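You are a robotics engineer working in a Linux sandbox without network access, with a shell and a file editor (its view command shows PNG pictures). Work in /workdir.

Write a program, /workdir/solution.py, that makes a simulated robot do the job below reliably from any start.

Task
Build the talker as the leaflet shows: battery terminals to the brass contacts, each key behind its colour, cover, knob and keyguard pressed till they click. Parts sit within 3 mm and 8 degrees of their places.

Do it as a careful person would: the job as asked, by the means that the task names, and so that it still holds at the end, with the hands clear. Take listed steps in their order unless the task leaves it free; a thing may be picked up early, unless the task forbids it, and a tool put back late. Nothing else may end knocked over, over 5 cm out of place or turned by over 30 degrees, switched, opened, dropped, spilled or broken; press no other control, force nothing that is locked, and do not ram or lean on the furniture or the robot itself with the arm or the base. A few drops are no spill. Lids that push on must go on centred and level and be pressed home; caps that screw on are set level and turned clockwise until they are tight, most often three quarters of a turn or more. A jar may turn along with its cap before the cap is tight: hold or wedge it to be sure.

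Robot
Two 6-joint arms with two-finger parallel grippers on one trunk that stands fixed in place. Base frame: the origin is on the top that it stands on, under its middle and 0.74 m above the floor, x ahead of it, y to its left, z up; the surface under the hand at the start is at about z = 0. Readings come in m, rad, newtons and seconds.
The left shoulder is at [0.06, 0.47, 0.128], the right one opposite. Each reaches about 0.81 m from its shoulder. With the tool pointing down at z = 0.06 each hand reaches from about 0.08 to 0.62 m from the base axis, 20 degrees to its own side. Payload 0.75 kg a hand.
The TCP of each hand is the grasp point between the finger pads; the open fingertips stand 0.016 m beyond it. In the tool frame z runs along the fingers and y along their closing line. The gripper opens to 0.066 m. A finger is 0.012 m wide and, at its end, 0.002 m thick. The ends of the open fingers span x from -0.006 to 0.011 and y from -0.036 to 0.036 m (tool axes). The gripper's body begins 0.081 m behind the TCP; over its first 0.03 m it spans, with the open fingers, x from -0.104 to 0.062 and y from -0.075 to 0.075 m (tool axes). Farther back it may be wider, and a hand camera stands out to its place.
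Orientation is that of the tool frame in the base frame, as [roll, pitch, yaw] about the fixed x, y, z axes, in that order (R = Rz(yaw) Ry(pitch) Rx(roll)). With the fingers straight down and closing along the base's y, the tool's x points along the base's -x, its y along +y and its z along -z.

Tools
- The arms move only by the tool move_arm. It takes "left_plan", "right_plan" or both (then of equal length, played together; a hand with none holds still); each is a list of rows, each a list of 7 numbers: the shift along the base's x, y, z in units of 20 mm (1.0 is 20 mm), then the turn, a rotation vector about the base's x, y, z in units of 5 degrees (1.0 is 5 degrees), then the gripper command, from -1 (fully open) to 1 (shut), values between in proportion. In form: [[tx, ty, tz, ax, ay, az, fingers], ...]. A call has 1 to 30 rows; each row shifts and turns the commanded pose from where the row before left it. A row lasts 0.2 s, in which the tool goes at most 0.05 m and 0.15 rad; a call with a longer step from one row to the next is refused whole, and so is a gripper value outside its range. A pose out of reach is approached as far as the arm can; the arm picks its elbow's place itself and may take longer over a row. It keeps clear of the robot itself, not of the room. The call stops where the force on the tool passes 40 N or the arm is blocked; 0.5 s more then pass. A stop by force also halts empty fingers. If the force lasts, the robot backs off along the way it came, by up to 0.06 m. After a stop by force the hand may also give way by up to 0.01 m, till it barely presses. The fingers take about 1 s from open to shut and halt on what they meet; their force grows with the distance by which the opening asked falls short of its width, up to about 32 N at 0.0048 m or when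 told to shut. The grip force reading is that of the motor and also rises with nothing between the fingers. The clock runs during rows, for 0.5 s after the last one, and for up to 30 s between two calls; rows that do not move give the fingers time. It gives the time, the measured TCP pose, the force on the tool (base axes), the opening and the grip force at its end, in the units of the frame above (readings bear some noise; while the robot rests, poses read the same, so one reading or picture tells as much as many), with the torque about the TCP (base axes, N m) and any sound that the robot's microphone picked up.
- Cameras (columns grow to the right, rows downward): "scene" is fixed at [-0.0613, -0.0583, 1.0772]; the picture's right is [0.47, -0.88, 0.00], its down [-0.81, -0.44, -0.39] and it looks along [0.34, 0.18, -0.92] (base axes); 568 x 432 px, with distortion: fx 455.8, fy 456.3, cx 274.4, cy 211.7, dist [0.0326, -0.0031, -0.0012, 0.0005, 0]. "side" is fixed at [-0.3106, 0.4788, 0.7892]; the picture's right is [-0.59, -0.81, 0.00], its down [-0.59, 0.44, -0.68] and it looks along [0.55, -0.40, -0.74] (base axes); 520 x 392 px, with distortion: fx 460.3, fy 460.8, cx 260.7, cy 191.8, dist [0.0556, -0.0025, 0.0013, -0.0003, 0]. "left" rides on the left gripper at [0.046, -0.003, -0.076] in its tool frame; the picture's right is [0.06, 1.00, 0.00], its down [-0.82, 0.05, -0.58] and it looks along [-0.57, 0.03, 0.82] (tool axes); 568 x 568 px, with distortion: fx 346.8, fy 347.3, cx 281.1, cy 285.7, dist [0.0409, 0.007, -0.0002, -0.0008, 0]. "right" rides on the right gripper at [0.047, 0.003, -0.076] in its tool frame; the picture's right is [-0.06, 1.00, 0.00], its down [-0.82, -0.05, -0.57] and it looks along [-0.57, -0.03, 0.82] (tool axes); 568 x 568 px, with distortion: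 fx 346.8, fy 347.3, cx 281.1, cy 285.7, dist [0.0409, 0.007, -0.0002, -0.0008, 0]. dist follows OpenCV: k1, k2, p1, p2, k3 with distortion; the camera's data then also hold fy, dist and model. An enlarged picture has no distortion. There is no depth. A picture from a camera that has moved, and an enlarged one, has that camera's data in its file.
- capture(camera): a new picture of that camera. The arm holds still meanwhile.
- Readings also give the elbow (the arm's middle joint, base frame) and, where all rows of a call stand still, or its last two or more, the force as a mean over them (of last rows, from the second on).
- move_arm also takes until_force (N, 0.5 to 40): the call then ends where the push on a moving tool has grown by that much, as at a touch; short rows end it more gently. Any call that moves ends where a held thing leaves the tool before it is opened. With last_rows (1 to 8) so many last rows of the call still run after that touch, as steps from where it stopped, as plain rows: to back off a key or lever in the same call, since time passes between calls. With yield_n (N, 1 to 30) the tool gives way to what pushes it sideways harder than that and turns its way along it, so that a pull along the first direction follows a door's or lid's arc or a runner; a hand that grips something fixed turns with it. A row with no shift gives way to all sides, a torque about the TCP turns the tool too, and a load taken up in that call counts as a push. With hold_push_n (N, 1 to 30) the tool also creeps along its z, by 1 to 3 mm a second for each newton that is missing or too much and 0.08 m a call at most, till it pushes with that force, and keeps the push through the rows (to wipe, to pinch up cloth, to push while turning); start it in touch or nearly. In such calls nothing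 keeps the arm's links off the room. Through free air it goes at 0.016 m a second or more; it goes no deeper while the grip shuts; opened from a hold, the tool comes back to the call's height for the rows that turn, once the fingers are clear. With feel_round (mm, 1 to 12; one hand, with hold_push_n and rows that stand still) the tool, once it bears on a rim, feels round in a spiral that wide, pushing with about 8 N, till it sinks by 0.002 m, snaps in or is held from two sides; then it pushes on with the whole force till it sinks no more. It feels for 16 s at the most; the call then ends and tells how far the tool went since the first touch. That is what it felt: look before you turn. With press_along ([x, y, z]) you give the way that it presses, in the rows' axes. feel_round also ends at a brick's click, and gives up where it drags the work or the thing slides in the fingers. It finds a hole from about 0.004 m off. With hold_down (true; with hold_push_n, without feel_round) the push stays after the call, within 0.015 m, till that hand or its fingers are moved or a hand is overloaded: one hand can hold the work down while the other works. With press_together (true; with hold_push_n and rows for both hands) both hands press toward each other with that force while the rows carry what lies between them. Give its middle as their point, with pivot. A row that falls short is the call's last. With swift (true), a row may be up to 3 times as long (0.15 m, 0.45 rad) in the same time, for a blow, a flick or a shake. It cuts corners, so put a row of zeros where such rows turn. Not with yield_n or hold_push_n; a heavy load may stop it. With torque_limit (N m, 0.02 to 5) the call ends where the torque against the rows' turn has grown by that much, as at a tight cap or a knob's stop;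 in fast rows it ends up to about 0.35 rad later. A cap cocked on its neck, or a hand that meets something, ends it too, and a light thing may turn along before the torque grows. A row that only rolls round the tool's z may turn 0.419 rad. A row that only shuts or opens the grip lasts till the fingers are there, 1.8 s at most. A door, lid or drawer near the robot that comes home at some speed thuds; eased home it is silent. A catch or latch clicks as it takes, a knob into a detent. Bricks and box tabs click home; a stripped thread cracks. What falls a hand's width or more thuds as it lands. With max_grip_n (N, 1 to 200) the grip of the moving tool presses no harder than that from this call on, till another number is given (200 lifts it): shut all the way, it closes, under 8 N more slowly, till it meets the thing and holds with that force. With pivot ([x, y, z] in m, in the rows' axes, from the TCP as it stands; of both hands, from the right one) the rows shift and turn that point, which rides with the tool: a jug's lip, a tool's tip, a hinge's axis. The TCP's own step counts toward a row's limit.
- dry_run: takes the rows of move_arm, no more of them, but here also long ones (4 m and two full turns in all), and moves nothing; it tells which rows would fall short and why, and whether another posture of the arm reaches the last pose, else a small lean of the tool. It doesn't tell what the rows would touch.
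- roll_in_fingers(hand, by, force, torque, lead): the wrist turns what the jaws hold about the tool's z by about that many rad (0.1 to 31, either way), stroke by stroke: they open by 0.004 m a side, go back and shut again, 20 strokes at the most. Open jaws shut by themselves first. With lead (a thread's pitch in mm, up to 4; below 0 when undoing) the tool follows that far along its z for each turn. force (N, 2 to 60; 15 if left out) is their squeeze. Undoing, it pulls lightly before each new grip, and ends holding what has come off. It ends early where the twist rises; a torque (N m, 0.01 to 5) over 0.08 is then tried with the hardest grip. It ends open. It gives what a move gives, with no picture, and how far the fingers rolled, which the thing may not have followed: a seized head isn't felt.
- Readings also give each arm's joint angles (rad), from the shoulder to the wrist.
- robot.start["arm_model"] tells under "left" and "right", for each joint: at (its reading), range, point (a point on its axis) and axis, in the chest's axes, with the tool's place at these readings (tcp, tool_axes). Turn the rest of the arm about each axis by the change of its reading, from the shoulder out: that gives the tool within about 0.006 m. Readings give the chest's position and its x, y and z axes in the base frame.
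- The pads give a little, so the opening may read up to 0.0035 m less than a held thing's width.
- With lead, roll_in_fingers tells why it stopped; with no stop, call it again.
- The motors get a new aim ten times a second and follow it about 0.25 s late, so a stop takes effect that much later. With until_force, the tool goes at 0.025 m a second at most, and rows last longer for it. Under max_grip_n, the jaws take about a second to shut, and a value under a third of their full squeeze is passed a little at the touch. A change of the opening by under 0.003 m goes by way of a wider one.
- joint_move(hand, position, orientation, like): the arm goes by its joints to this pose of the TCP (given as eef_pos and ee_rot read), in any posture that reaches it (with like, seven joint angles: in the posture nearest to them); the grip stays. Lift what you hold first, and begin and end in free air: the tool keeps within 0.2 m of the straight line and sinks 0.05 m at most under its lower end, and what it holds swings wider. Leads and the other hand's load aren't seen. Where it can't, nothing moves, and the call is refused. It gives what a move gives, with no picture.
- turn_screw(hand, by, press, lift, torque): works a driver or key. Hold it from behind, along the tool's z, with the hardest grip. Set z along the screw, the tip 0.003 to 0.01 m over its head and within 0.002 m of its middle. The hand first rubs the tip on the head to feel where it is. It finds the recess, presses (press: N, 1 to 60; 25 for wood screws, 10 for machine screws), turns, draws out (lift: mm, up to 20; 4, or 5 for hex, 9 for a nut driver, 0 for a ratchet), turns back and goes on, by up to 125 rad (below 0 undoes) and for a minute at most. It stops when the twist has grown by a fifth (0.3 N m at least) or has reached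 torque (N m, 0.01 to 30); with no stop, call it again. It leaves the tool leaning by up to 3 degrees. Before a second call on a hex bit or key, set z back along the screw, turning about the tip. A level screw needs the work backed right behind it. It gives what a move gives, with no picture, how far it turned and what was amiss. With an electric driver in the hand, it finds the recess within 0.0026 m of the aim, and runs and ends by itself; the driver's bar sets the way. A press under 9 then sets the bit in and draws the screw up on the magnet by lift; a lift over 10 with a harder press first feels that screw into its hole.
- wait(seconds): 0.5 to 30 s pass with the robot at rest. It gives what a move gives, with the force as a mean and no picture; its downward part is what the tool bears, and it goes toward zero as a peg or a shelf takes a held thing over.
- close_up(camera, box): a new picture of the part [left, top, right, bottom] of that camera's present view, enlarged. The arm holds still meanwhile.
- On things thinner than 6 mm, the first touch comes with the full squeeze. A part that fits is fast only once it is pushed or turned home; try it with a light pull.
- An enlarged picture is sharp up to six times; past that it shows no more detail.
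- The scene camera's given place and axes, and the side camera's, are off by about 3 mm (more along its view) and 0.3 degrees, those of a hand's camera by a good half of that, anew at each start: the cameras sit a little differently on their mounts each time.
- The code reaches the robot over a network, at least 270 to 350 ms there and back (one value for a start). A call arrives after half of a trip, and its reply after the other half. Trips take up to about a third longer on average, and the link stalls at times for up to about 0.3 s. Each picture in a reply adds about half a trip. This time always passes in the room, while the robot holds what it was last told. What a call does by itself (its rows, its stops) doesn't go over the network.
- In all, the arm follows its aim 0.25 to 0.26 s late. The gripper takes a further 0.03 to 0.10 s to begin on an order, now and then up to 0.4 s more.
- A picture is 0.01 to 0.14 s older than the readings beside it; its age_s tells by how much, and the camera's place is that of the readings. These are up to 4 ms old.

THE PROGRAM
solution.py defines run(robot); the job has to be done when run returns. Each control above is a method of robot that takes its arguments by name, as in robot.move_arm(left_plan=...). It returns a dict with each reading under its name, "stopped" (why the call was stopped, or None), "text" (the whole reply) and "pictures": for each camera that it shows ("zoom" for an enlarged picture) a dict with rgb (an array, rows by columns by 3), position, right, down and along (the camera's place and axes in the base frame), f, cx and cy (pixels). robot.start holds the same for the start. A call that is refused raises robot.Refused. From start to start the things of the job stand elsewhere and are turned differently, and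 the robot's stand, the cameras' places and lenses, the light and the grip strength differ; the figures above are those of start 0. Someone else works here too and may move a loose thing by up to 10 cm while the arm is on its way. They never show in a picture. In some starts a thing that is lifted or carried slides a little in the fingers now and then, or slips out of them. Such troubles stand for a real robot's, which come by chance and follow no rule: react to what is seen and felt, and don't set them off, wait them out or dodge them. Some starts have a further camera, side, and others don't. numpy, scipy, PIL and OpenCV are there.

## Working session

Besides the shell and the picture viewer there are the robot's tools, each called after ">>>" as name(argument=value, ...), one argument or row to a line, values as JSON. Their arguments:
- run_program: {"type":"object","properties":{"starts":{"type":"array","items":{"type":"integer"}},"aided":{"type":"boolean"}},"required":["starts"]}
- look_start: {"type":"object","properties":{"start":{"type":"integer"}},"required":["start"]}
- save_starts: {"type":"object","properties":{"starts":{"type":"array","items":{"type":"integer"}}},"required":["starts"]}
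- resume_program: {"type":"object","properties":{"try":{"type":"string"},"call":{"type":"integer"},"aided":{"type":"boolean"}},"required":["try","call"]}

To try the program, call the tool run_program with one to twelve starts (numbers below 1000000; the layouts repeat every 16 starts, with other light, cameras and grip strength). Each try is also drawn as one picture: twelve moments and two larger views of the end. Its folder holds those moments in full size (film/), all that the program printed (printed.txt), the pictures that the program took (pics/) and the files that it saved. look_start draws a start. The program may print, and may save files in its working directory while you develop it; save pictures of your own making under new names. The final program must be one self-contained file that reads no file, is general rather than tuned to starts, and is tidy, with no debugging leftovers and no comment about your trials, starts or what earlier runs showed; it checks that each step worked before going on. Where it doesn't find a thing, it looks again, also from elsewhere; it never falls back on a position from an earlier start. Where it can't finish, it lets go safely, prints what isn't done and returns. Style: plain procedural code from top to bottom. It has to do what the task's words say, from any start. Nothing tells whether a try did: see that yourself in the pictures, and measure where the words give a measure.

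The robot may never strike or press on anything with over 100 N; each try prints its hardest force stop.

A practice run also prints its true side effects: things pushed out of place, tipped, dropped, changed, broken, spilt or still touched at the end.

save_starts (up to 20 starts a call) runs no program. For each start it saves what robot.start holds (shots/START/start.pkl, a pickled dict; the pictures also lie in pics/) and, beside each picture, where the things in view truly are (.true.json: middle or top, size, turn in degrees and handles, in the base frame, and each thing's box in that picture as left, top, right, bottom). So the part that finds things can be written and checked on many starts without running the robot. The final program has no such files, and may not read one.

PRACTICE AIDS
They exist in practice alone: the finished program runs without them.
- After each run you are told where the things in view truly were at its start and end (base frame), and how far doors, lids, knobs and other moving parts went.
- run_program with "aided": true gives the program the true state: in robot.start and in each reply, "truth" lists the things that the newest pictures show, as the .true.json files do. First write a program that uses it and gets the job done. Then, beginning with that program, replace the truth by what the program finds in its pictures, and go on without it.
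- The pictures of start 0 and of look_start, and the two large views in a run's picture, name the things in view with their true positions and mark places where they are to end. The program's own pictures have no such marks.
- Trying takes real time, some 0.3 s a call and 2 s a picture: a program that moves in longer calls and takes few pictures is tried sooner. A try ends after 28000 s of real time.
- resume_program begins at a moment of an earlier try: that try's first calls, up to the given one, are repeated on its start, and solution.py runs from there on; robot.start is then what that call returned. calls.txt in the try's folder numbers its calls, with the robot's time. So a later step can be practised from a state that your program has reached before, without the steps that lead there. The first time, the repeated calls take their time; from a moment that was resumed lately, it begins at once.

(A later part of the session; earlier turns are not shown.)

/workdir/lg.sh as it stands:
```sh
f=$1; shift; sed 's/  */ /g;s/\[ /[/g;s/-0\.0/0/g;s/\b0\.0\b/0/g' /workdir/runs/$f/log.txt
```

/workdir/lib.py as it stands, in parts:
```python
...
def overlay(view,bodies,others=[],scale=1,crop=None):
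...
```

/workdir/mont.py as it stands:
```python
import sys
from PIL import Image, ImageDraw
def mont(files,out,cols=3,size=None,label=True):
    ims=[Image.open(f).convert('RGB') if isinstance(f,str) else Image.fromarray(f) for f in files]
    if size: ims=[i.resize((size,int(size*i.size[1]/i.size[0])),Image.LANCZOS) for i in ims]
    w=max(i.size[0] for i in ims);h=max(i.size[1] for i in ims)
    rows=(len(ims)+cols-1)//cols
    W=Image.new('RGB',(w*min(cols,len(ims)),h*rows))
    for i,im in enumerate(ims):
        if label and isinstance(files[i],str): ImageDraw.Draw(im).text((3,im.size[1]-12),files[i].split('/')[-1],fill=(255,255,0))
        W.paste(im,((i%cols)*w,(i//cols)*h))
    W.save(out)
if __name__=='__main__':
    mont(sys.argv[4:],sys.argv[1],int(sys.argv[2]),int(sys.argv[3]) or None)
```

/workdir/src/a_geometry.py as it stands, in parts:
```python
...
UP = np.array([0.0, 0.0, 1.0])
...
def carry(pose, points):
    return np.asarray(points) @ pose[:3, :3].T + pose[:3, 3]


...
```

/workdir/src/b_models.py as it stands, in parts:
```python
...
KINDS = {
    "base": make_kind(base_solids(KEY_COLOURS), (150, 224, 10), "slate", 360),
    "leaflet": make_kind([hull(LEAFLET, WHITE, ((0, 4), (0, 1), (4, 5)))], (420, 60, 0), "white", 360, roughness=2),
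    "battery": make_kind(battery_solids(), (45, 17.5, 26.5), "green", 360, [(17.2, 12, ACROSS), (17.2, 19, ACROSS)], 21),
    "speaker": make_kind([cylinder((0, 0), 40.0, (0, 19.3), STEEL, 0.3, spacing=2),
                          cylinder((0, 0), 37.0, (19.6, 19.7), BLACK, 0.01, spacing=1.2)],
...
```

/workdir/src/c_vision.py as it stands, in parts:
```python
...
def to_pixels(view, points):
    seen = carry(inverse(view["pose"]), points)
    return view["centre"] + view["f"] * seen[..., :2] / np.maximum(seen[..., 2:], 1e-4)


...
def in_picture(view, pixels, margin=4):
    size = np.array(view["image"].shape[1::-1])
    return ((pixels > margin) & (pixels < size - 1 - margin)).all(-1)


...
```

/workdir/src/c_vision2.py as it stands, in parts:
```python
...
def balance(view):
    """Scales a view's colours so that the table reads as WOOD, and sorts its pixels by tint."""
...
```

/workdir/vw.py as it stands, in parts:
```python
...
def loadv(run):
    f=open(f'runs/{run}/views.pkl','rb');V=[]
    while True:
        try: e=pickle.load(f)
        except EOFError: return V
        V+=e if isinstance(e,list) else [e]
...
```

```bash
cd /workdir; cat > dl.sh <<'EOF'
for s in "$@"; do echo "== $s"; bash lg.sh $s | grep -E "^(DROP|FALLEN|TRUTH|GAVE|PLAN.*RESCUE|TROUBLE|REFIND BASE|Trace)|!!" | grep -v -E "slipped|heard: snap" | sed 's/np.float64//g;s/array//g;s/[()]//g;s/, / /g;s/\.0\b//g' | cut -c1-150 | awk '{printf "%s%s", (/^DROP/?"\n":" | "), $0}'; echo; done
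EOF
bash dl.sh 025_start{0,1,2,3}
```

```text
== 025_start0

DROP 46 battery [306.5 156.2 85.1] | FALLEN [0.81 0.12 179 0.8 0.11 1 0.79 0.11 0] [307.3 155.8 -0.2] | TRUTH 55 [[312 158 13] -70] mine None
DROP 149 speaker [288 301 59] | FALLEN [0.89 0.49 0 0.89 0.49 0 0.88 0.49 0] [297.8 310.6 -0.1] | TRUTH 159 [[302 314 10] 171] mine [297.8 310.6 9.9]
DROP 221 knob [193 330.6 87.3] | FALLEN [0.9 0.38 4 0.9 0.36 4 0.83 0.35 178] [173.5 341.7 0.7] | TRUTH 230 [[178 346 10] 13] mine [174.1 342 10.2]
DROP 271 switch [173.4 -58.3 54] | FALLEN [0.97 0.25 0 0.97 0.25 0 0.97 0.25 0] [173.3 -58.3 0.5] | TRUTH 280 [[591 237 13] -97 [178 -55 13] 155 [95 350 13] 150] mine [173.3 -58.3 8.5]
DROP 423 green key [288.7 -39.8 72.3] | FALLEN [0.6 0 10 0.54 0 9 0.56 02 160] [367.8 26.3 13.8] | TRUTH 434 [[188 244 21] -139] mine None | GAVE UP green key the green key cannot be found
DROP 545 red key [258.9 -76.6 83.7] | FALLEN [0.86 0.22 21 0.6 0.22 174 0.59 0.21 175] [230 -76.8 8.3] | TRUTH 554 [[231 -73 20] -167] mine [225.6 -76.4 20] | PLAN red key 2.2 right 15 46.3 True RESCUE
DROP 611 keyguard [355.5 -269.7 75.7] | FALLEN [0.95 0.74 0 0.95 0.74 0 0.95 0.74 0] [356.4 -270 0.7] | TRUTH 620 [[362 -266 14] -92] mine [356.4 -270 14.7]
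== 025_start1

DROP 43 battery [100.3 129.8 76.1] | FALLEN [0.79 0.13 179 0.78 0.13 179 0.78 0.13 179] [100 128.7 0.4] | TRUTH 53 [[100 120 13] -127] mine None
DROP 177 cover [324.3 16.4 84.5] | FALLEN [0.99 0.61 27 0.99 0.61 27 0.99 0.61 27] [321 21.7 16.4] | TRUTH 186 [[329 14 32] -89] mine [328.8 22.3 31.5] | PLAN cover 5.87 left 15 58.1 True RESCUE
DROP 242 knob [292.2 321.3 66.5] | FALLEN [0.76 0.39 8 0.75 0.36 5 0.72 0.31 4] [313.2 403.1 -1] | TRUTH 252 [[314 396 10] 151] mine [312.9 404.4 8.4] | TROUBLE the knob does not go in | PLAN knob 5.4 right 15 22.298777276850917 True RESCUE | TROUBLE the right hand finds no free way | TROUBLE the knob does not go in | TROUBLE the knob does not go in | GAVE UP knob the knob could not be fitted
== 025_start2

DROP 43 battery [200.4 138.2 75.4] | FALLEN [0.86 0.07 180 0.86 0.07 180 0.85 0.07 1] [200.7 136.8 0.3] | TRUTH 52 [[204 138 13] -46] mine None
DROP 125 cover [350.5 198.9 84.2] |  !! 126 move_arm None ['heard: thud'] | FALLEN [0.66 0.68 0 0.66 0.68 0 0.66 0.68 0] [350.6 195.6 0.2] | TRUTH 134 [[353 197 17] -93] mine [350.5 195.6 17.2]
DROP 207 switch [246.1 -96.5 92.5] | FALLEN [0.93 0.26 0 0.93 0.25 0 0.8 0.24 174] [212.2 -64.2 10] | TRUTH 218 [[208 271 13] 122 [205 202 13] -94 [214 -62 23] 68] mine [212.2 -64.1 18] | PLAN switch 1.73 right 0 21.800000000000004 True RESCUE
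DROP 308 switch [244.5 66.8 78.6] | FALLEN [0.61 0.42 29 0.55 0.41 158 0.51 0.43 160] [237.4 -6 12.5] | TRUTH 317 [[240 7 23] 89 [243 -30 23] -91 [243 -98 23] 90] mine [237.4 -2.1 19.6] | PLAN switch 2.54 left 15 21.8 True RESCUE
DROP 393 green key [216.5 -431.1 90.1] | FALLEN [0.8 0.31 0 0.6 0.11 152 0.57 0.14 57] [205.7 -378.2 -0.1] | TRUTH 402 [[208 -376 13] -49] mine [205.6 -378.2 12.4]
DROP 433 red key [214.5 -98.6 86.1] | FALLEN [0.88 0.2 23 0.58 0.28 141 0.53 0.3 153] [212.5 -99.7 19] | TRUTH 442 [[209 -97 31] -116] mine [207.7 -99.6 30.5] | PLAN red key 2.35 right 15 46.3 True RESCUE |  !! 506 move_arm stopped in row 8 right hand: the held thing left the tool; the commanded pose is now the measured one [] | FALLEN [0.92 0.72 0 0.92 0.72 0 0.92 0.72 0] [347.7 -339.6 0.3] | TRUTH 513 [[349 -338 14] -75] mine [347.6 -339.6 14.3]
== 025_start3

DROP 57 battery [162.1 171.2 86.8] |  !! 58 move_arm None ['heard: thud'] | FALLEN [0.82 0.06 179 0.82 0.06 179 0.82 0.06 179] [161.8 172 0.5] | TRUTH 66 [[159 167 13] -98] mine None
DROP 162 knob [366.4 -12.6 75.2] | FALLEN [0.96 0.46 179 0.79 0.52 7 0.79 0.52 7] [388.3 25.1 63.2] | TRUTH 174 [[384 22 54] 32] mine [388.3 25.2 53.7] | PLAN knob 73.36 left 135 22.3 True RESCUE | FALLEN [0.91 0.47 85 0.91 0.45 85 0.91 0.44 85] [101.9 124.1 11.5] | TRUTH 203 [[91 127 11] 38] mine [95.3 130.9 12.3] | PLAN knob 17.38 left 60 22.29877727685092 True RESCUE
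```

```bash
cd /workdir && bash lg.sh 025_start0 | grep -E "^(PLAN|SET|SEATED).*switch"; cat > fl.py <<'EOF'
from lib import *
import sys
def loadf(run):
    f=open(f'runs/{run}/fallen.pkl','rb');V=[]
    while True:
        try: e=pickle.load(f)
        except EOFError: return V
        for v in e['views']: v['image']=v['image'].astype(np.float32)
        e['run']=run;V.append(e)
if __name__=='__main__':
    ims=[]
    for a in sys.argv[2:]:
        run,n=a.split(':');e=[e for e in loadf(run) if e['n']==int(n.rstrip('o'))][0];k=KINDS[e['name']]
        c=carry(e['pose'],k['size']*UP/2) if e['pose'] is not None else np.array(e['truth'][0]['centre'])
        for v in (e['views']*3)[:3]:
            p=to_pixels(v,c);r=k['size'].max()*1.2*v['f']/np.linalg.norm(c-v['pose'][:3,3]);p=np.clip(p,r,568-r);size=int(sys.argv[1])
            ims.append(overlay(dict(v,image=255*(np.maximum(v['image'],0)/255)**0.6),[(k['solids'],e['pose'])] if 'o' in n else [],e['others'],size/2/r,[*(p-r),*(p+r)]))
    mont.mont(ims,'pics/m.png',6,size)
EOF
python3 fl.py 170 025_start0:230 025_start1:252 025_start3:174 025_start3:203 025_start2:52 025_start3:66
python3 - <<'EOF'
from vw import *
last=None
for e in loadv('025_start0'):
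    t=[t['centre'] for t in e['truth'] if t['name']=='key switch' and abs(t['centre'][1]-0.02)<0.01 and t['centre'][0]<0.3]
    if t and t!=last: print(e['id'],e['name'],t);last=t
EOF
```

```text
PLAN switch 1.12 right 0 22.0 False 
PLAN switch 1.35 right 0 22.0 False 
SET switch -0.3 2.6 0
SEATED switch [0.3 0.2 0.2 0.1 0 0]
PLAN switch 3.49 left 10 9.000000000000002 False 
SET switch 5.4 2.4 0
SET switch 4.5 6.2 0
SET switch 1.9 9.3 0
SEATED switch [0 0.1 -0.2 0 0.1 -0.1]
PLAN switch 4.02 left 20 9.000000000000002 False 
PLAN switch 1.66 left 0 22.0 False 
SET switch 0 0.8 0
SEATED switch [-0.1 -0.3 0 0 0.2 0.7]
323 switch [[0.294, 0.021, 0.108]]
326 switch [[0.294, 0.021, 0.039]]
331 switch [[0.293, 0.02, 0.034]]
338 switch [[0.294, 0.02, 0.038]]
350 base [[0.293, 0.02, 0.023]]
429 base [[0.293, 0.018, 0.026]]
```

View /workdir/pics/m.png

```text
The path /workdir/pics/m.png does not exist. Please provide a valid path.
```

```bash
cd /workdir && python3 fl.py 170 025_start0:230 025_start1:252 025_start3:174 025_start3:203 025_start2:52 025_start3:66
```

```text
(no output)
```

View /workdir/pics/m.png

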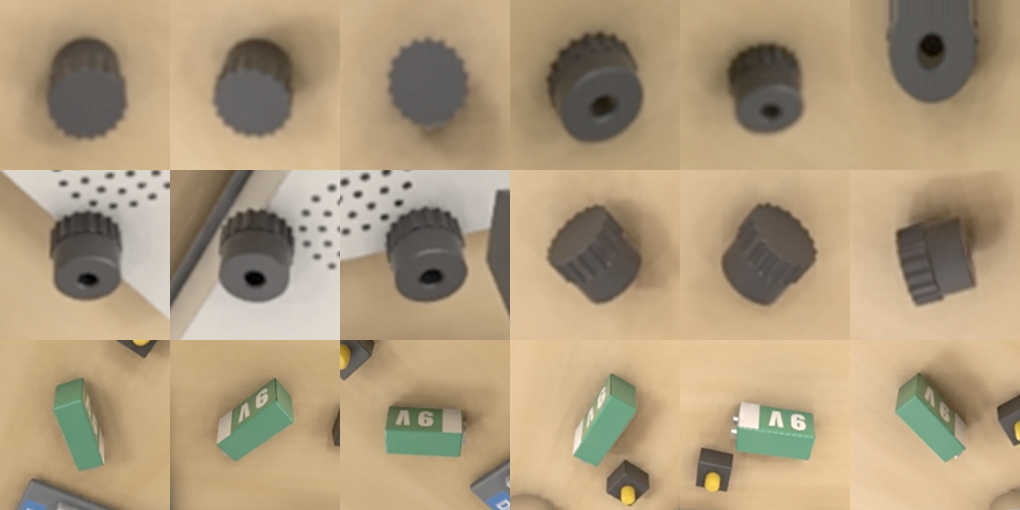

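```bash
cd /workdir && cat slides.py; for f in runs/0{1[4-9],2[0-5]}_*/log.txt; do awk -v f=$f '/^  held/ && !/n -1/ {print f, $0}' $f; done | sed 's/  */ /g;s/runs.//;s/.log.txt held//;s/True//;s/\[ /[/' | python3 -c "
import sys,re,numpy as np
for l in sys.stdin:
    m=re.search(r'\[(.*)\]',l);v=np.array(m[1].split(),float)
    if np.linalg.norm(v[:3])>2.5 and l[:3]>='020': print(l.strip())"; for r in 020_start303 025_start2; do bash lg.sh $r | grep -B7 "left the tool" | cut -c1-130; done;  bash lg.sh 024_start1111 | grep -B7 "row 22.*left the tool" | cut -c1-130
```

```text
import re,glob,sys
import numpy as np
first={}
for f in sorted(sum((glob.glob(f'/workdir/runs/{r}_*/log.txt') for r in sys.argv[1:]),[])):
    n=0;touched=False
    for a in open(f):
        if a.startswith('PLAN'): n=0;touched=False
        if a.startswith('SET'): touched=True
        m=re.match(r'\s+held (\d+) ([a-z ]+) (True|False) m ([\d.]+) n (-?\d+) \[(.*)\]',a)
        if m:
            g=np.array(m[6].split(),float);n+=1
            if n==1: first.setdefault(m[2].split()[-1],[]).append(g)
            if (np.abs(g).max()>1.2 and n>1) or np.abs(g).max()>3: print(f.split('/')[-2],m[1],m[2],n,'T'*touched,m[4],g)
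for k,v in first.items(): print(k,len(v),np.mean(v,0).round(1),np.std(v,0).round(1))
020_start303 332 keyguard  m 0.90 n 202 [0.5 0.3 3.9 -0.1 -0.2 0.0] open 56.9
021_start1111 46 battery  m 0.77 n 53 [0.2 -0.2 2.5 0.1 1.0 -0.2] open 16.2
021_start1111 340 red key  m 0.93 n 99 [0.1 -0.1 2.6 0.0 -0.3 -0.0] open 37.6
021_start1444 46 battery  m 0.83 n 60 [0.8 -0.2 3.9 0.2 1.5 -0.1] open 16.3
024_start2000 206 switch  m 0.94 n 60 [-1.6 -0.0 -3.2 0.0 -0.6 -0.3] open 7.5
024_start2011 97 speaker  m 0.98 n 123 [0.2 -0.0 5.0 0.0 0.4 -0.0] open 38.0
024_start202 70 battery  m 0.72 n 44 [0.3 -0.1 3.4 0.1 0.9 0.0] open 16.4
024_start202 117 cover  m 0.94 n 136 [1.0 -0.1 4.9 -0.0 -0.1 0.3] open 57.3
025_start1 153 speaker  m 0.98 n 133 [0.1 0.0 6.1 -0.0 0.4 0.0] open 37.7
025_start1 216 cover  m 0.99 n 155 [1.0 -0.1 4.0 0.0 -0.4 0.2] open 57.2
025_start1 262 knob  m 1.00 n 60 [-1.2 0.2 2.4 -0.0 -0.2 -0.0] open 21.5
025_start2 273 switch  m 0.99 n 106 [0.3 0.1 3.2 0.1 -0.2 -0.3] open 20.8
025_start2 413 green key  m 0.99 n 81 [-0.1 -0.0 3.2 -0.0 -1.2 -0.0] open 37.1
025_start3 131 cover  m 0.99 n 153 [0.5 -0.0 3.1 0.1 -0.0 -0.0] open 57.0
PLAN keyguard 0.57 right 10 58.0 False
 travel 309 right [397.3 -265.6 104.4] miss [1.0 1.2 1.0 -1.0 -2.2 0.2] q [0.5 0.2 1.7 0.2 1.2 -1.4] t 669
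 sight 310 keyguard True m 0.98 n 267 tool [0 0 -0.2 0 0 0] thing [0.9 0.4 0 0] rest [0 -0.2 0.5 0 0.1 0]
 creep 311 dz -37.2 z 69.3 miss [-0.5 -0.5 -2.8 0 0.1 -0.2] F [3.3 0.7 4.7]
 creep 312 dz -7.3 z 63.0 miss [-0.1 0 -1.0 0.1 0.2 -0.3] F [3.1 1.6 5.1]
 sight 313 keyguard True m 0.99 n 250 tool [0 0 -0.1 0 0 0] thing [0.2 -0.1 0 0] rest [0 -0.1 0.2 0 0.1 0]
 creep 314 dz -22.4 z 39.1 miss [0.3 -1.0 1.2 -0.3 0.2 0] F [1.8 2.1 5.0]
 !! 316 move_arm stopped in row 11 (right hand): the held thing left the tool; the commanded pose is now the measured one []
 sight 498 keyguard True m 0.97 n 245 tool [0 0 -0.1 0 0 0] thing [-0.4 -1.6 0 0] rest [0 -0.1 0.3 -0.1 0.1 0]
 creep 499 dz -39.3 z 66.5 miss [-2.8 -1.1 -0.1 -0.3 -0.2 0.2] F [1.4 0.5 5.7]
 creep 500 dz -5.0 z 61.7 miss [-0.2 -0.5 -0.2 0.2 0.2 0.2] F [1.8 0.4 5.8]
 sight 501 keyguard True m 0.99 n 249 tool [0 0 -0.1 0 0 0] thing [0 -0.1 0 0] rest [0 -0.1 0.3 -0.1 0.1 0]
 creep 502 dz -21.7 z 37.5 miss [1.8 1.1 2.3 0.4 -0.3 0.2] F [1.3 0.8 4.6]
 creep 503 dz -1.0 z 33.9 miss [2.0 1.0 2.5 0.2 -0.8 -0.3] F [-1.8 -1.5 4.3]
 creep 504 dz 1.1 z 33.9 miss [0.2 0 1.1 -0.1 -0.1 0.1] F [5.3 3.4 -3.7]
 !! 506 move_arm stopped in row 8 (right hand): the held thing left the tool; the commanded pose is now the measured one []
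 creep 313 dz -41.0 z 67.0 miss [-0.7 -0.2 0.1 0 -0.1 0.4] F [1.7 -1.0 4.6]
 creep 314 dz -5.0 z 61.4 miss [-0.3 0.2 0.5 0 0 -0.1] F [2.0 -0.6 4.9]
 sight 315 keyguard True m 0.98 n 248 tool [0 0 0.2 0 -0.1 0] thing [0 0.1 0 0] rest [0 0.1 -0.2 0 0.1 0]
 creep 316 dz -21.6 z 39.3 miss [0.9 -1.5 0.8 -0.1 -0.2 -0.3] F [1.2 -1.1 3.4]
 creep 317 dz -1.4 z 38.0 miss [0 -0.4 0 0 0 0] F [1.2 1.5 4.7]
 creep 319 dz 88.0 z 121.9 miss [0.4 0.9 3.9 0.4 -0.5 -0.1] F [0 -0.1 -7.1]
 held 320 keyguard True m 0.81 n -1 [0 0 0 0 0 0] open 57.3
 !! 321 move_arm stopped in row 22 (right hand): the held thing left the tool; the commanded pose is now the measured one []
```

```bash
cd /workdir && for f in $(grep -l "heard: pop" runs/0{1[4-9],2}*/log.txt); do echo == $f; bash lg.sh $(basename $(dirname $f)) | grep -B5 -A3 "heard: pop" | cut -c1-110; done; for f in runs/02*/log.txt; do grep -h -E "^(SET|SEATED) keyguard" $f | sed 's/keyguard//;s/  */ /g;s/SEATED//;s/SET//' | tr '\n' ' '; echo; done | grep .
```

```text
== runs/018_start4/log.txt
 creep 334 dz -9.0 z 59.4 miss [0.3 0.6 1.4 0.4 -0.2 -0.1] F [1.4 3.8 4.1]
 creep 335 dz -9.0 z 49.3 miss [0.2 -1.1 1.2 -0.1 -0.2 0] F [1.2 5.4 4.9]
 !! 336 move_arm None ['heard: snap']
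 creep 336 dz -3.2 z 45.6 miss [0.1 -1.1 0.4 -0.4 0.1 0.2] F [2.8 7.1 7.8]
SET keyguard -1.9 0 1
 !! 338 move_arm None ['heard: pop']
 creep 338 dz 59.3 z 92.7 miss [-0.3 5.2 11.3 1.3 -0.6 0.5] F [-1.1 -0.8 -6.6]
 creep 339 dz 11.3 z 104.7 miss [-0.8 0.5 -0.7 0.3 -0.4 0.3] F [0.1 -0.3 -6.1]
 travel 340 right [266.4 -74.6 116.4] miss [-1.8 -0.4 -8.1 0.6 1.4 1.2] q [1.0 0.1 1.8 0.1 0.9 0] t 898
== runs/021_start1111/log.txt
 creep 378 dz -4.0 z 54.4 miss [-1.3 -2.8 -1.7 -0.7 0.4 0.1] F [-7.9 -14.3 -1.6]
 creep 379 dz -4.0 z 51.5 miss [-1.0 -1.1 -1.1 -0.3 0.1 0.1] F [-0.6 -0.8 2.0]
 creep 380 dz -4.0 z 48.4 miss [-0.5 -0.5 -0.9 -0.1 0 0] F [1.0 1.5 3.4]
 creep 381 dz -4.0 z 45.7 miss [0.6 -0.4 -1.3 -0.2 0.1 0] F [2.1 3.5 8.4]
SET keyguard -1.6 8.9 0
 !! 382 move_arm None ['heard: pop']
 creep 383 dz 59.1 z 94.3 miss [-0.8 0.3 10.1 1.0 -0.7 0.2] F [1.5 2.2 -6.6]
 creep 384 dz 10.1 z 106.0 miss [-1.8 0.5 -1.7 -0.1 0.1 0.1] F [9.1 16.1 0.7]
 travel 385 right [277.6 -23.5 117.2] miss [0.6 -1.4 -6.9 0.6 1.6 0.3] q [1.1 0.3 1.6 0 0.9 0] t 826
== runs/023_start1111/log.txt
 !! 3 move_arm None ['heard: snap']
 !! 5 move_arm None ['heard: pop']
END 774 88 MB 1
== runs/024_start2001/log.txt
 creep 328 dz -9.0 z 54.2 miss [0.3 1.4 2.5 0.4 -0.1 0] F [-4.4 -9.9 -1.8]
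 creep 329 dz -8.2 z 49.2 miss [0.3 -0.2 -3.2 0 -0.1 -0.1] F [-0.5 0 5.8]
 !! 330 move_arm None ['heard: snap']
 creep 330 dz -4.0 z 44.6 miss [0.7 -0.4 0.5 0 -0.1 0] F [2.4 7.3 13.7]
SET keyguard -2.8 0.7 1
 !! 332 move_arm None ['heard: pop']
 creep 332 dz 59.9 z 95.9 miss [0.4 1.2 8.1 0.5 -0.2 -0.1] F [-1.3 0 -6.2]
 creep 333 dz 8.1 z 106.1 miss [-0.9 -0.4 -2.1 0.1 0.1 -0.1] F [3.2 7.7 -3.3]
 travel 334 right [226.4 -77.9 115.9] miss [-2.1 -2.7 -8.2 -0.3 1.3 0.6] q [1.2 0.1 1.9 0 0.8 0] t 960
 -1.0 3.2 0  [ 0.6 -0.1 1.3 -0.2 -0.4 -0.1] 
 -0.6 0.0 0  [ 0.1 -0.1 1.2 -0.1 -0.1 -0.3] 
 -0.5 0.0 0  [-0.1 0.3 0.9 -0.1 0.0 -0.1] 
 -2.2 0.0 0  [-0.1 -0.1 1.4 -0.2 -0.0 -0.1] 
 9.0 9.0 0  12.6 7.2 0  0.2 0.7 0  [-0.3 -0.1 1.2 -0.1 0.1 -0.1] 
 -1.4 0.0 0  [ 0.0 -0.1 1.6 -0.3 0.1 -0.2] 
 -1.9 0.0 0  [ 0.5 -0.1 1.0 -0.1 -0.2 -0.0] 
 -0.8 0.4 0  [-0.1 0.0 1.2 -0.1 -0.2 -0.0] 
 -1.6 8.9 0  [ 0.2 0.1 1.2 -0.1 -0.1 -0.1] 
 0.3 0.0 0  [-0.1 0.1 0.8 -0.1 -0.0 -0.2] 
 -1.4 0.0 0  [ 0.3 -0.0 1.1 -0.2 -0.2 -0.1] 
 0.4 2.7 0  [-0.1 -0.1 1.4 -0.2 -0.1 -0.1] 
 -1.0 5.5 0  [-0.1 -0.0 0.9 -0.2 -0.0 -0.1] 
 -0.7 0.0 0  [-0.1 -0.3 1.2 -0.0 0.1 -0.1] 
 -0.0 4.2 0  [ 0.1 -0.1 0.8 -0.0 0.0 0.1] 
 -2.8 0.7 1  [-0.3 -0.5 0.3 -0.2 0.1 -0.1] 
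 0.5 1.2 0  [-0.2 0.0 0.8 -0.1 0.0 -0.1] 
 -0.9 0.0 0  [-0.1 -0.1 1.1 -0.1 -0.1 -0.1] 
 -1.6 0.9 0  [ 0.0 -0.0 1.0 -0.1 -0.1 -0.1] 
 -1.2 0.0 0  [-0.0 -0.1 1.3 -0.2 0.0 -0.2] 
```

```bash
cd /workdir && bash lg.sh 025_start1 | sed -n '/^DROP.*knob/,$p' | grep -v -E "creep|held|sight .* base True" | cut -c1-100 | tr '\n' '|' | cut -c1-3800; echo; bash lg.sh 025_start3 | tail -12 | cut -c1-130; python3 - <<'EOF'
from fl import *
for r in range(4):
  for e in loadf(f'025_start{r}'):
    if e['name'] in('battery','red key','green key'):
        v=e['views'][0];t=balance(v);c=np.array(e['truth'][0]['centre']);p=to_pixels(v,c).astype(int)
        if not in_picture(v,p,30): continue
        s=np.s_[p[1]-30:p[1]+30,p[0]-30:p[0]+30];print(e['name'],np.percentile(v['colours'][s][t[KINDS[e['name']]['tint']][s]],[25,50,75],axis=0).round().tolist())
EOF
```

```text
DROP 242 knob [292.2 321.3 66.5]|TROUBLE the knob has slipped out of the fingers|REFIND 245 knob [292.4 321.0 69.0]| travel 246 left [234.9 359.9 159.3] miss [-0.2 0.7 -5.2 0.8 1.0 -0.3] q [0.6 -0.7 2.4 0 1.1 0] t 77| sight 247 base False m 0.00 n 0 tool [0 0 0 0 0 0] thing [0 0 0 0] rest [0 0 0 0 0 0]| travel 248 left [236.1 280.2 159.3] miss [-0.1 0.1 5.7 -2.3 -0.8 0.5] q [1.0 -0.2 2.1 -0.3 1.3 1.7]| sight 249 base False m 0.00 n 0 tool [0 0 0 0 0 0] thing [0 0 0 0] rest [0 0 0 0 0 0]| travel 251 left [309.3 388.4 159.3] miss [1.3 0.1 -2.9 -0.1 -0.8 -0.5] q [0.2 -0.3 2.1 0.3 1.3 -1.8|FALLEN [(np.float64(0.76), np.float64(0.39), 8), (np.float64(0.75), np.float64(0.36), 5), (np.float6|TRUTH 252 [(array([314.0, 396.0, 10.0]), 151.0)] mine [312.9 404.4 8.4]|FOUND 252 [array([313.2, 403.1])]|PLAN knob 4.44 left 30 22.5 False | travel 253 left [365.2 383.8 100.1] miss [0.5 0 6.1 -1.4 -1.6 1.4] q [0.3 0.3 1.7 -0.1 1.7 -0.1] t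 | sight 254 knob True m 0.99 n 103 tool [0 0 0.2 0 0 0] thing [0 0.3 0 0] rest [-0.3 0.1 -1.1 -0.2 -0| sight 257 knob True m 0.98 n 98 tool [0 -0.2 1.3 0 0 0] thing [-0.4 1.0 0 0] rest [-0.2 0.2 -4.7 0.| travel 264 left [306.4 -87.3 109.8] miss [-2.9 -2.6 16.9 -4.5 -1.7 0.2] q [1.1 0.7 1.1 0.1 1.0 2.8]|SET knob 5.9 12.8 0|SET knob 5.4 5.9 0|SET knob 4.7 20.2 0|SET knob 6.4 13.1 0|TROUBLE the knob does not go in| travel 318 left [320.9 401.3 109.8] miss [-0.4 2.2 -24.9 -1.2 -5.5 0.1] q [0.3 0.2 1.8 0 1.8 -0.1] |PLAN knob 4.58 left 30 22.5 False | travel 324 left [363.2 427.6 100.1] miss [-0.4 1.0 2.3 -1.3 -0.4 0.1] q [0 0.2 1.8 0.2 1.6 0.4] t 1| sight 325 knob True m 0.98 n 100 tool [0.2 0 0.1 0 0 0] thing [-4.1 0.7 0 0] rest [-0.1 0 -0.4 0.1 | sight 328 knob True m 0.99 n 99 tool [0.2 -0.1 1.1 -0.1 0 0] thing [0.2 0.3 0 0] rest [-0.2 -0.1 -4| travel 335 left [308.5 -86.9 107.5] miss [-0.9 -3.5 19.5 -4.5 -0.4 0] q [1.1 0.7 1.0 0.2 1.0 2.5] t|SET knob 5.1 11.7 0|SET knob 4.5 23.0 0|SET knob 3.8 22.3 0| travel 388 left [290.9 -51.3 148.6] miss [-1.2 -0.1 -6.2 -4.8 -3.1 1.0] q [1.2 0.7 0.9 0 1.4 -0.1] | sight 389 knob True m 0.68 n 75 tool [0.1 0.3 -0.4 0 0 0.1] thing [-1.2 -4.9 3.1 0] rest [-0.6 1.3 |SEATED knob [-1.2 -4.9 3.1 0.2 -0.2 0]| travel 390 left [271.4 -6.8 151.5] miss [-0.8 0.5 -5.7 0.1 0.4 -0.2] q [1.2 0.2 1.6 0 0.7 0] t 1215| sight 391 knob True m 0.77 n 99 tool [0.1 0 -0.3 0 0.1 0] thing [-1.3 -2.7 3.6 0] rest [-2.0 4.5 4.|SEATED knob [-1.3 -2.7 3.6 0.1 0 0]| travel 393 left [300.1 490.0 277.9] miss [-1.0 0.5 -15.1 0.5 1.3 0.5] q [0 -0.4 1.7 0 1.8 -0.1] t 1| travel 394 right [282.1 -138.5 153.7] miss [3.0 1.5 7.7 0.5 -0.2 0.2] q [1.0 -0.1 2.0 0 0.9 0] t 12| sight 395 knob False m 0.19 n 22 tool [0 0 0 0 0 0] thing [0 0 0 0] rest [-6.9 3.2 9.7 -1.6 -1.2 0]| sight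 395 knob True m 0.99 n 110 tool [0 0.1 -0.1 0 0 0] thing [2.1 -26.3 -4.5 0] rest [-1.2 -1.8 2|SEATED knob [2.1 -26.3 -4.5 -33.0 -8.9 0]| travel 396 right [327.9 -131.3 157.7] miss [-0.5 1.5 0.6 0.4 -0.6 0.1] q [0.8 0.2 1.6 0.3 1.3 -1.3]| sight 397 knob False m 0.11 n 19 tool [0 0 0 0 0 0] thing [0 0 0 0] rest [-4.1 2.1 1.1 -0.2 -0.4 0]| sight 397 knob True m 0.68 n 64 tool [0 0 0.1 0 0 0] thing [0 -5.2 -6.7 0.1] rest [-0.8 1.6 -3.0 0.|SEATED knob [0 -5.2 -6.7 27.0 -6.7 0.1]| travel 399 right [268.1 -94.8 157.7] miss [0.3 -2.7 1.9 1.4 0.3 -0.3] q [1.2 0.2 1.6 -0.3 1.3 1.3] | sight 400 knob False m 0.35 n 34 tool [0 0 0 0 0 0] thing [0 0 0 0] rest [3.1 -2.8 7.0 0.2 0.6 0]| sight 400 knob False m 0.38 n 38 tool [0 0 0 0 0 0] thing [0 0 0 0] rest [-24.5 -3.3 17.2 22.1 -21.|PLAN knob 5.4 right 15 22.298777276850917 True RESCUE| travel 401 right [304.9 -117.0 114.5] miss [-0.2 2.1 -1.3 0.2 -3.2 0] q [0.9 0.2 1.8 0.2 1.0 -0.5] | sight 402 knob True m 0.73 n 61 tool [0 0.5 -0.3 0 0 0] thing [0.3 -5.4 1.3 1.2] rest [-0.6 -2.8 5.| sight 404 knob True m 0.

 creep 210 dz -1.9 z 25.3 miss [0.6 1.5 -0.5 0.1 -0.2 -0.1] F [-1.7 -1.8 5.0]
 creep 211 dz -1.0 z 23.3 miss [-1.7 0 1.0 0.3 0.3 0] F [0.8 -1.5 4.7]
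 creep 212 dz -0.9 z 21.8 miss [1.0 -0.2 0.5 0.2 -0.1 0] F [0.6 -0.9 4.4]
 creep 214 dz 87.6 z 104.7 miss [-0.1 -3.5 3.5 -0.8 -0.3 0.4] F [-1.5 -1.4 -8.1]
 travel 215 left [88.1 138.2 108.3] miss [-0.7 1.3 -2.4 0.3 0 -0.2] q [1.6 -0.2 2.2 -0.3 0.8 -2.1] t 693
 creep 216 dz -69.6 z 41.2 miss [1.0 -1.3 -0.2 0.3 0 0] F [0 -0.8 4.4]
 creep 217 dz -9.6 z 32.6 miss [-0.1 -1.5 -1.0 -0.3 0.2 0] F [-1.1 -1.2 5.2]
 creep 218 dz -9.0 z 24.4 miss [-0.6 0.4 -0.7 -0.3 0.2 -0.2] F [0.2 -0.6 4.9]
 creep 219 dz -5.2 z 20.6 miss [0.6 0.7 -1.4 0.3 -0.2 0.1] F [-2.0 0.8 11.5]
 creep 221 dz 82.4 z 96.0 miss [1.5 -4.0 5.4 -0.7 -0.6 0.4] F [-0.7 -2.0 -8.0]
 travel 223 left [300.0 490.1 278.1] miss [-1.5 4.6 -5.4 -1.7 -3.6 -0.8] q [0 -0.3 1.7 -0.1 1.8 0] t 719
END 719 311 MB 86
battery [[58.0, 110.0, 72.0], [59.0, 111.0, 73.0], [63.0, 112.0, 74.0]]
green key [[47.0, 58.0, 29.0], [53.0, 68.0, 32.0], [63.0, 80.0, 35.0]]
red key [[128.0, 40.0, 31.0], [184.0, 61.0, 49.0], [197.0, 78.0, 66.0]]
battery [[54.0, 106.0, 69.0], [56.0, 107.0, 71.0], [69.0, 109.0, 72.0]]
battery [[59.0, 111.0, 72.0], [61.0, 114.0, 76.0], [65.0, 115.0, 77.0]]
green key [[47.0, 75.0, 32.0], [69.0, 129.0, 65.0], [89.0, 150.0, 81.0]]
red key [[154.0, 50.0, 37.0], [201.0, 72.0, 58.0], [213.0, 90.0, 77.0]]
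battery [[59.0, 112.0, 72.0], [61.0, 113.0, 73.0], [64.0, 114.0, 74.0]]
```

```bash
cd /workdir && bash lg.sh 025_start1 | sed -n '/^PLAN knob 5.4/,$p' | grep -v -E "held|sight .* base True" | cut -c1-64 | head -34| tr '\n' '|' 
```

```text
PLAN knob 5.4 right 15 22.298777276850917 True RESCUE| travel 401 right [304.9 -117.0 114.5] miss [-0.2 2.1 -1.3 0.2 -| sight 402 knob True m 0.73 n 61 tool [0 0.5 -0.3 0 0 0] thing [| creep 403 dz -22.9 z 92.9 miss [-0.5 0.1 -0.1 0 0 -0.1] F [0.8 | sight 404 knob True m 0.59 n 58 tool [0 0.4 -0.5 0 0 0] thing [| creep 405 dz -23.1 z 70.0 miss [0.1 0.8 -0.6 -0.1 -0.3 0.3] F [| creep 406 dz -3.1 z 67.2 miss [-2.0 0.1 -0.3 -0.3 0.2 -0.1] F [| creep 407 dz -1.0 z 66.2 miss [0 -0.6 0 -0.1 0.2 -0.1] F [-0.8 | creep 409 dz 53.9 z 118.5 miss [2.0 0.8 0.7 0.4 -0.3 -0.3] F [0| travel 411 right [130.7 -5.6 113.3] miss [-2.0 0.3 1.5 4.9 0.4 | creep 412 dz -66.5 z 47.2 miss [-0.5 -0.1 -2.0 0.1 0.1 -0.1] F | creep 413 dz -10.9 z 36.7 miss [-0.3 1.5 -0.5 0 -0.1 0.4] F [0.| creep 414 dz -9.0 z 27.6 miss [-0.3 -0.5 0.1 -0.1 0.2 0] F [0.7| creep 415 dz -3.8 z 23.9 miss [0.6 -0.1 -0.1 -0.1 -0.2 -0.1] F | creep 417 dz 78.8 z 97.1 miss [1.3 0.7 5.4 0.4 -0.1 -0.2] F [-0|REFIND 417 knob [125.0 0 0]| travel 419 right [300.1 -490.0 277.9] miss [-3.3 -4.6 -14.8 -2.| travel 420 left [116.0 77.5 230.5] miss [2.3 1.5 10.0 -0.8 0 -0|FOUND 421 [array([-67.0, -20.8])]|PLAN knob 4.54 right 30 22.5 False | travel 422 left [300.1 490.0 277.9] miss [5.3 3.8 -5.2 0.3 0.9 |TROUBLE the right hand finds no free way|PLAN knob 5.48 right 30 22.5 False | travel 424 right [-106.2 -60.0 100.1] miss [1.0 4.2 9.7 3.3 -0.| sight 425 knob False m 0.02 n 1 tool [0 0 0 0 0 0] thing [0 0 0|REFIND 425 knob [-67.0 -20.8 0]| creep 426 dz 10.2 z 99.3 miss [1.2 -0.5 1.3 0 0 0.2] F [0 0 -7.|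 travel 428 right [-17.6 -189.7 216.3] miss [2.2 -3.3 -10.4 1.8 |FOUND 429 [array([100.7, 0.9])]|PLAN knob 1.02 right 10 22.5 False | travel 431 right [120.5 0.9 103.1] miss [-1.7 2.3 10.7 1.7 1.0 | sight 432 knob True m 0.69 n 62 tool [-0.1 -0.2 -1.7 0 0 0] thi| creep 433 dz -39.6 z 49.2 miss [-0.2 1.1 2.0 -0.2 0 -0.3] F [0.| sight 434 knob True m 0.56 n 53 tool [0.2 -0.1 1.2 0 0 0] thing|
```

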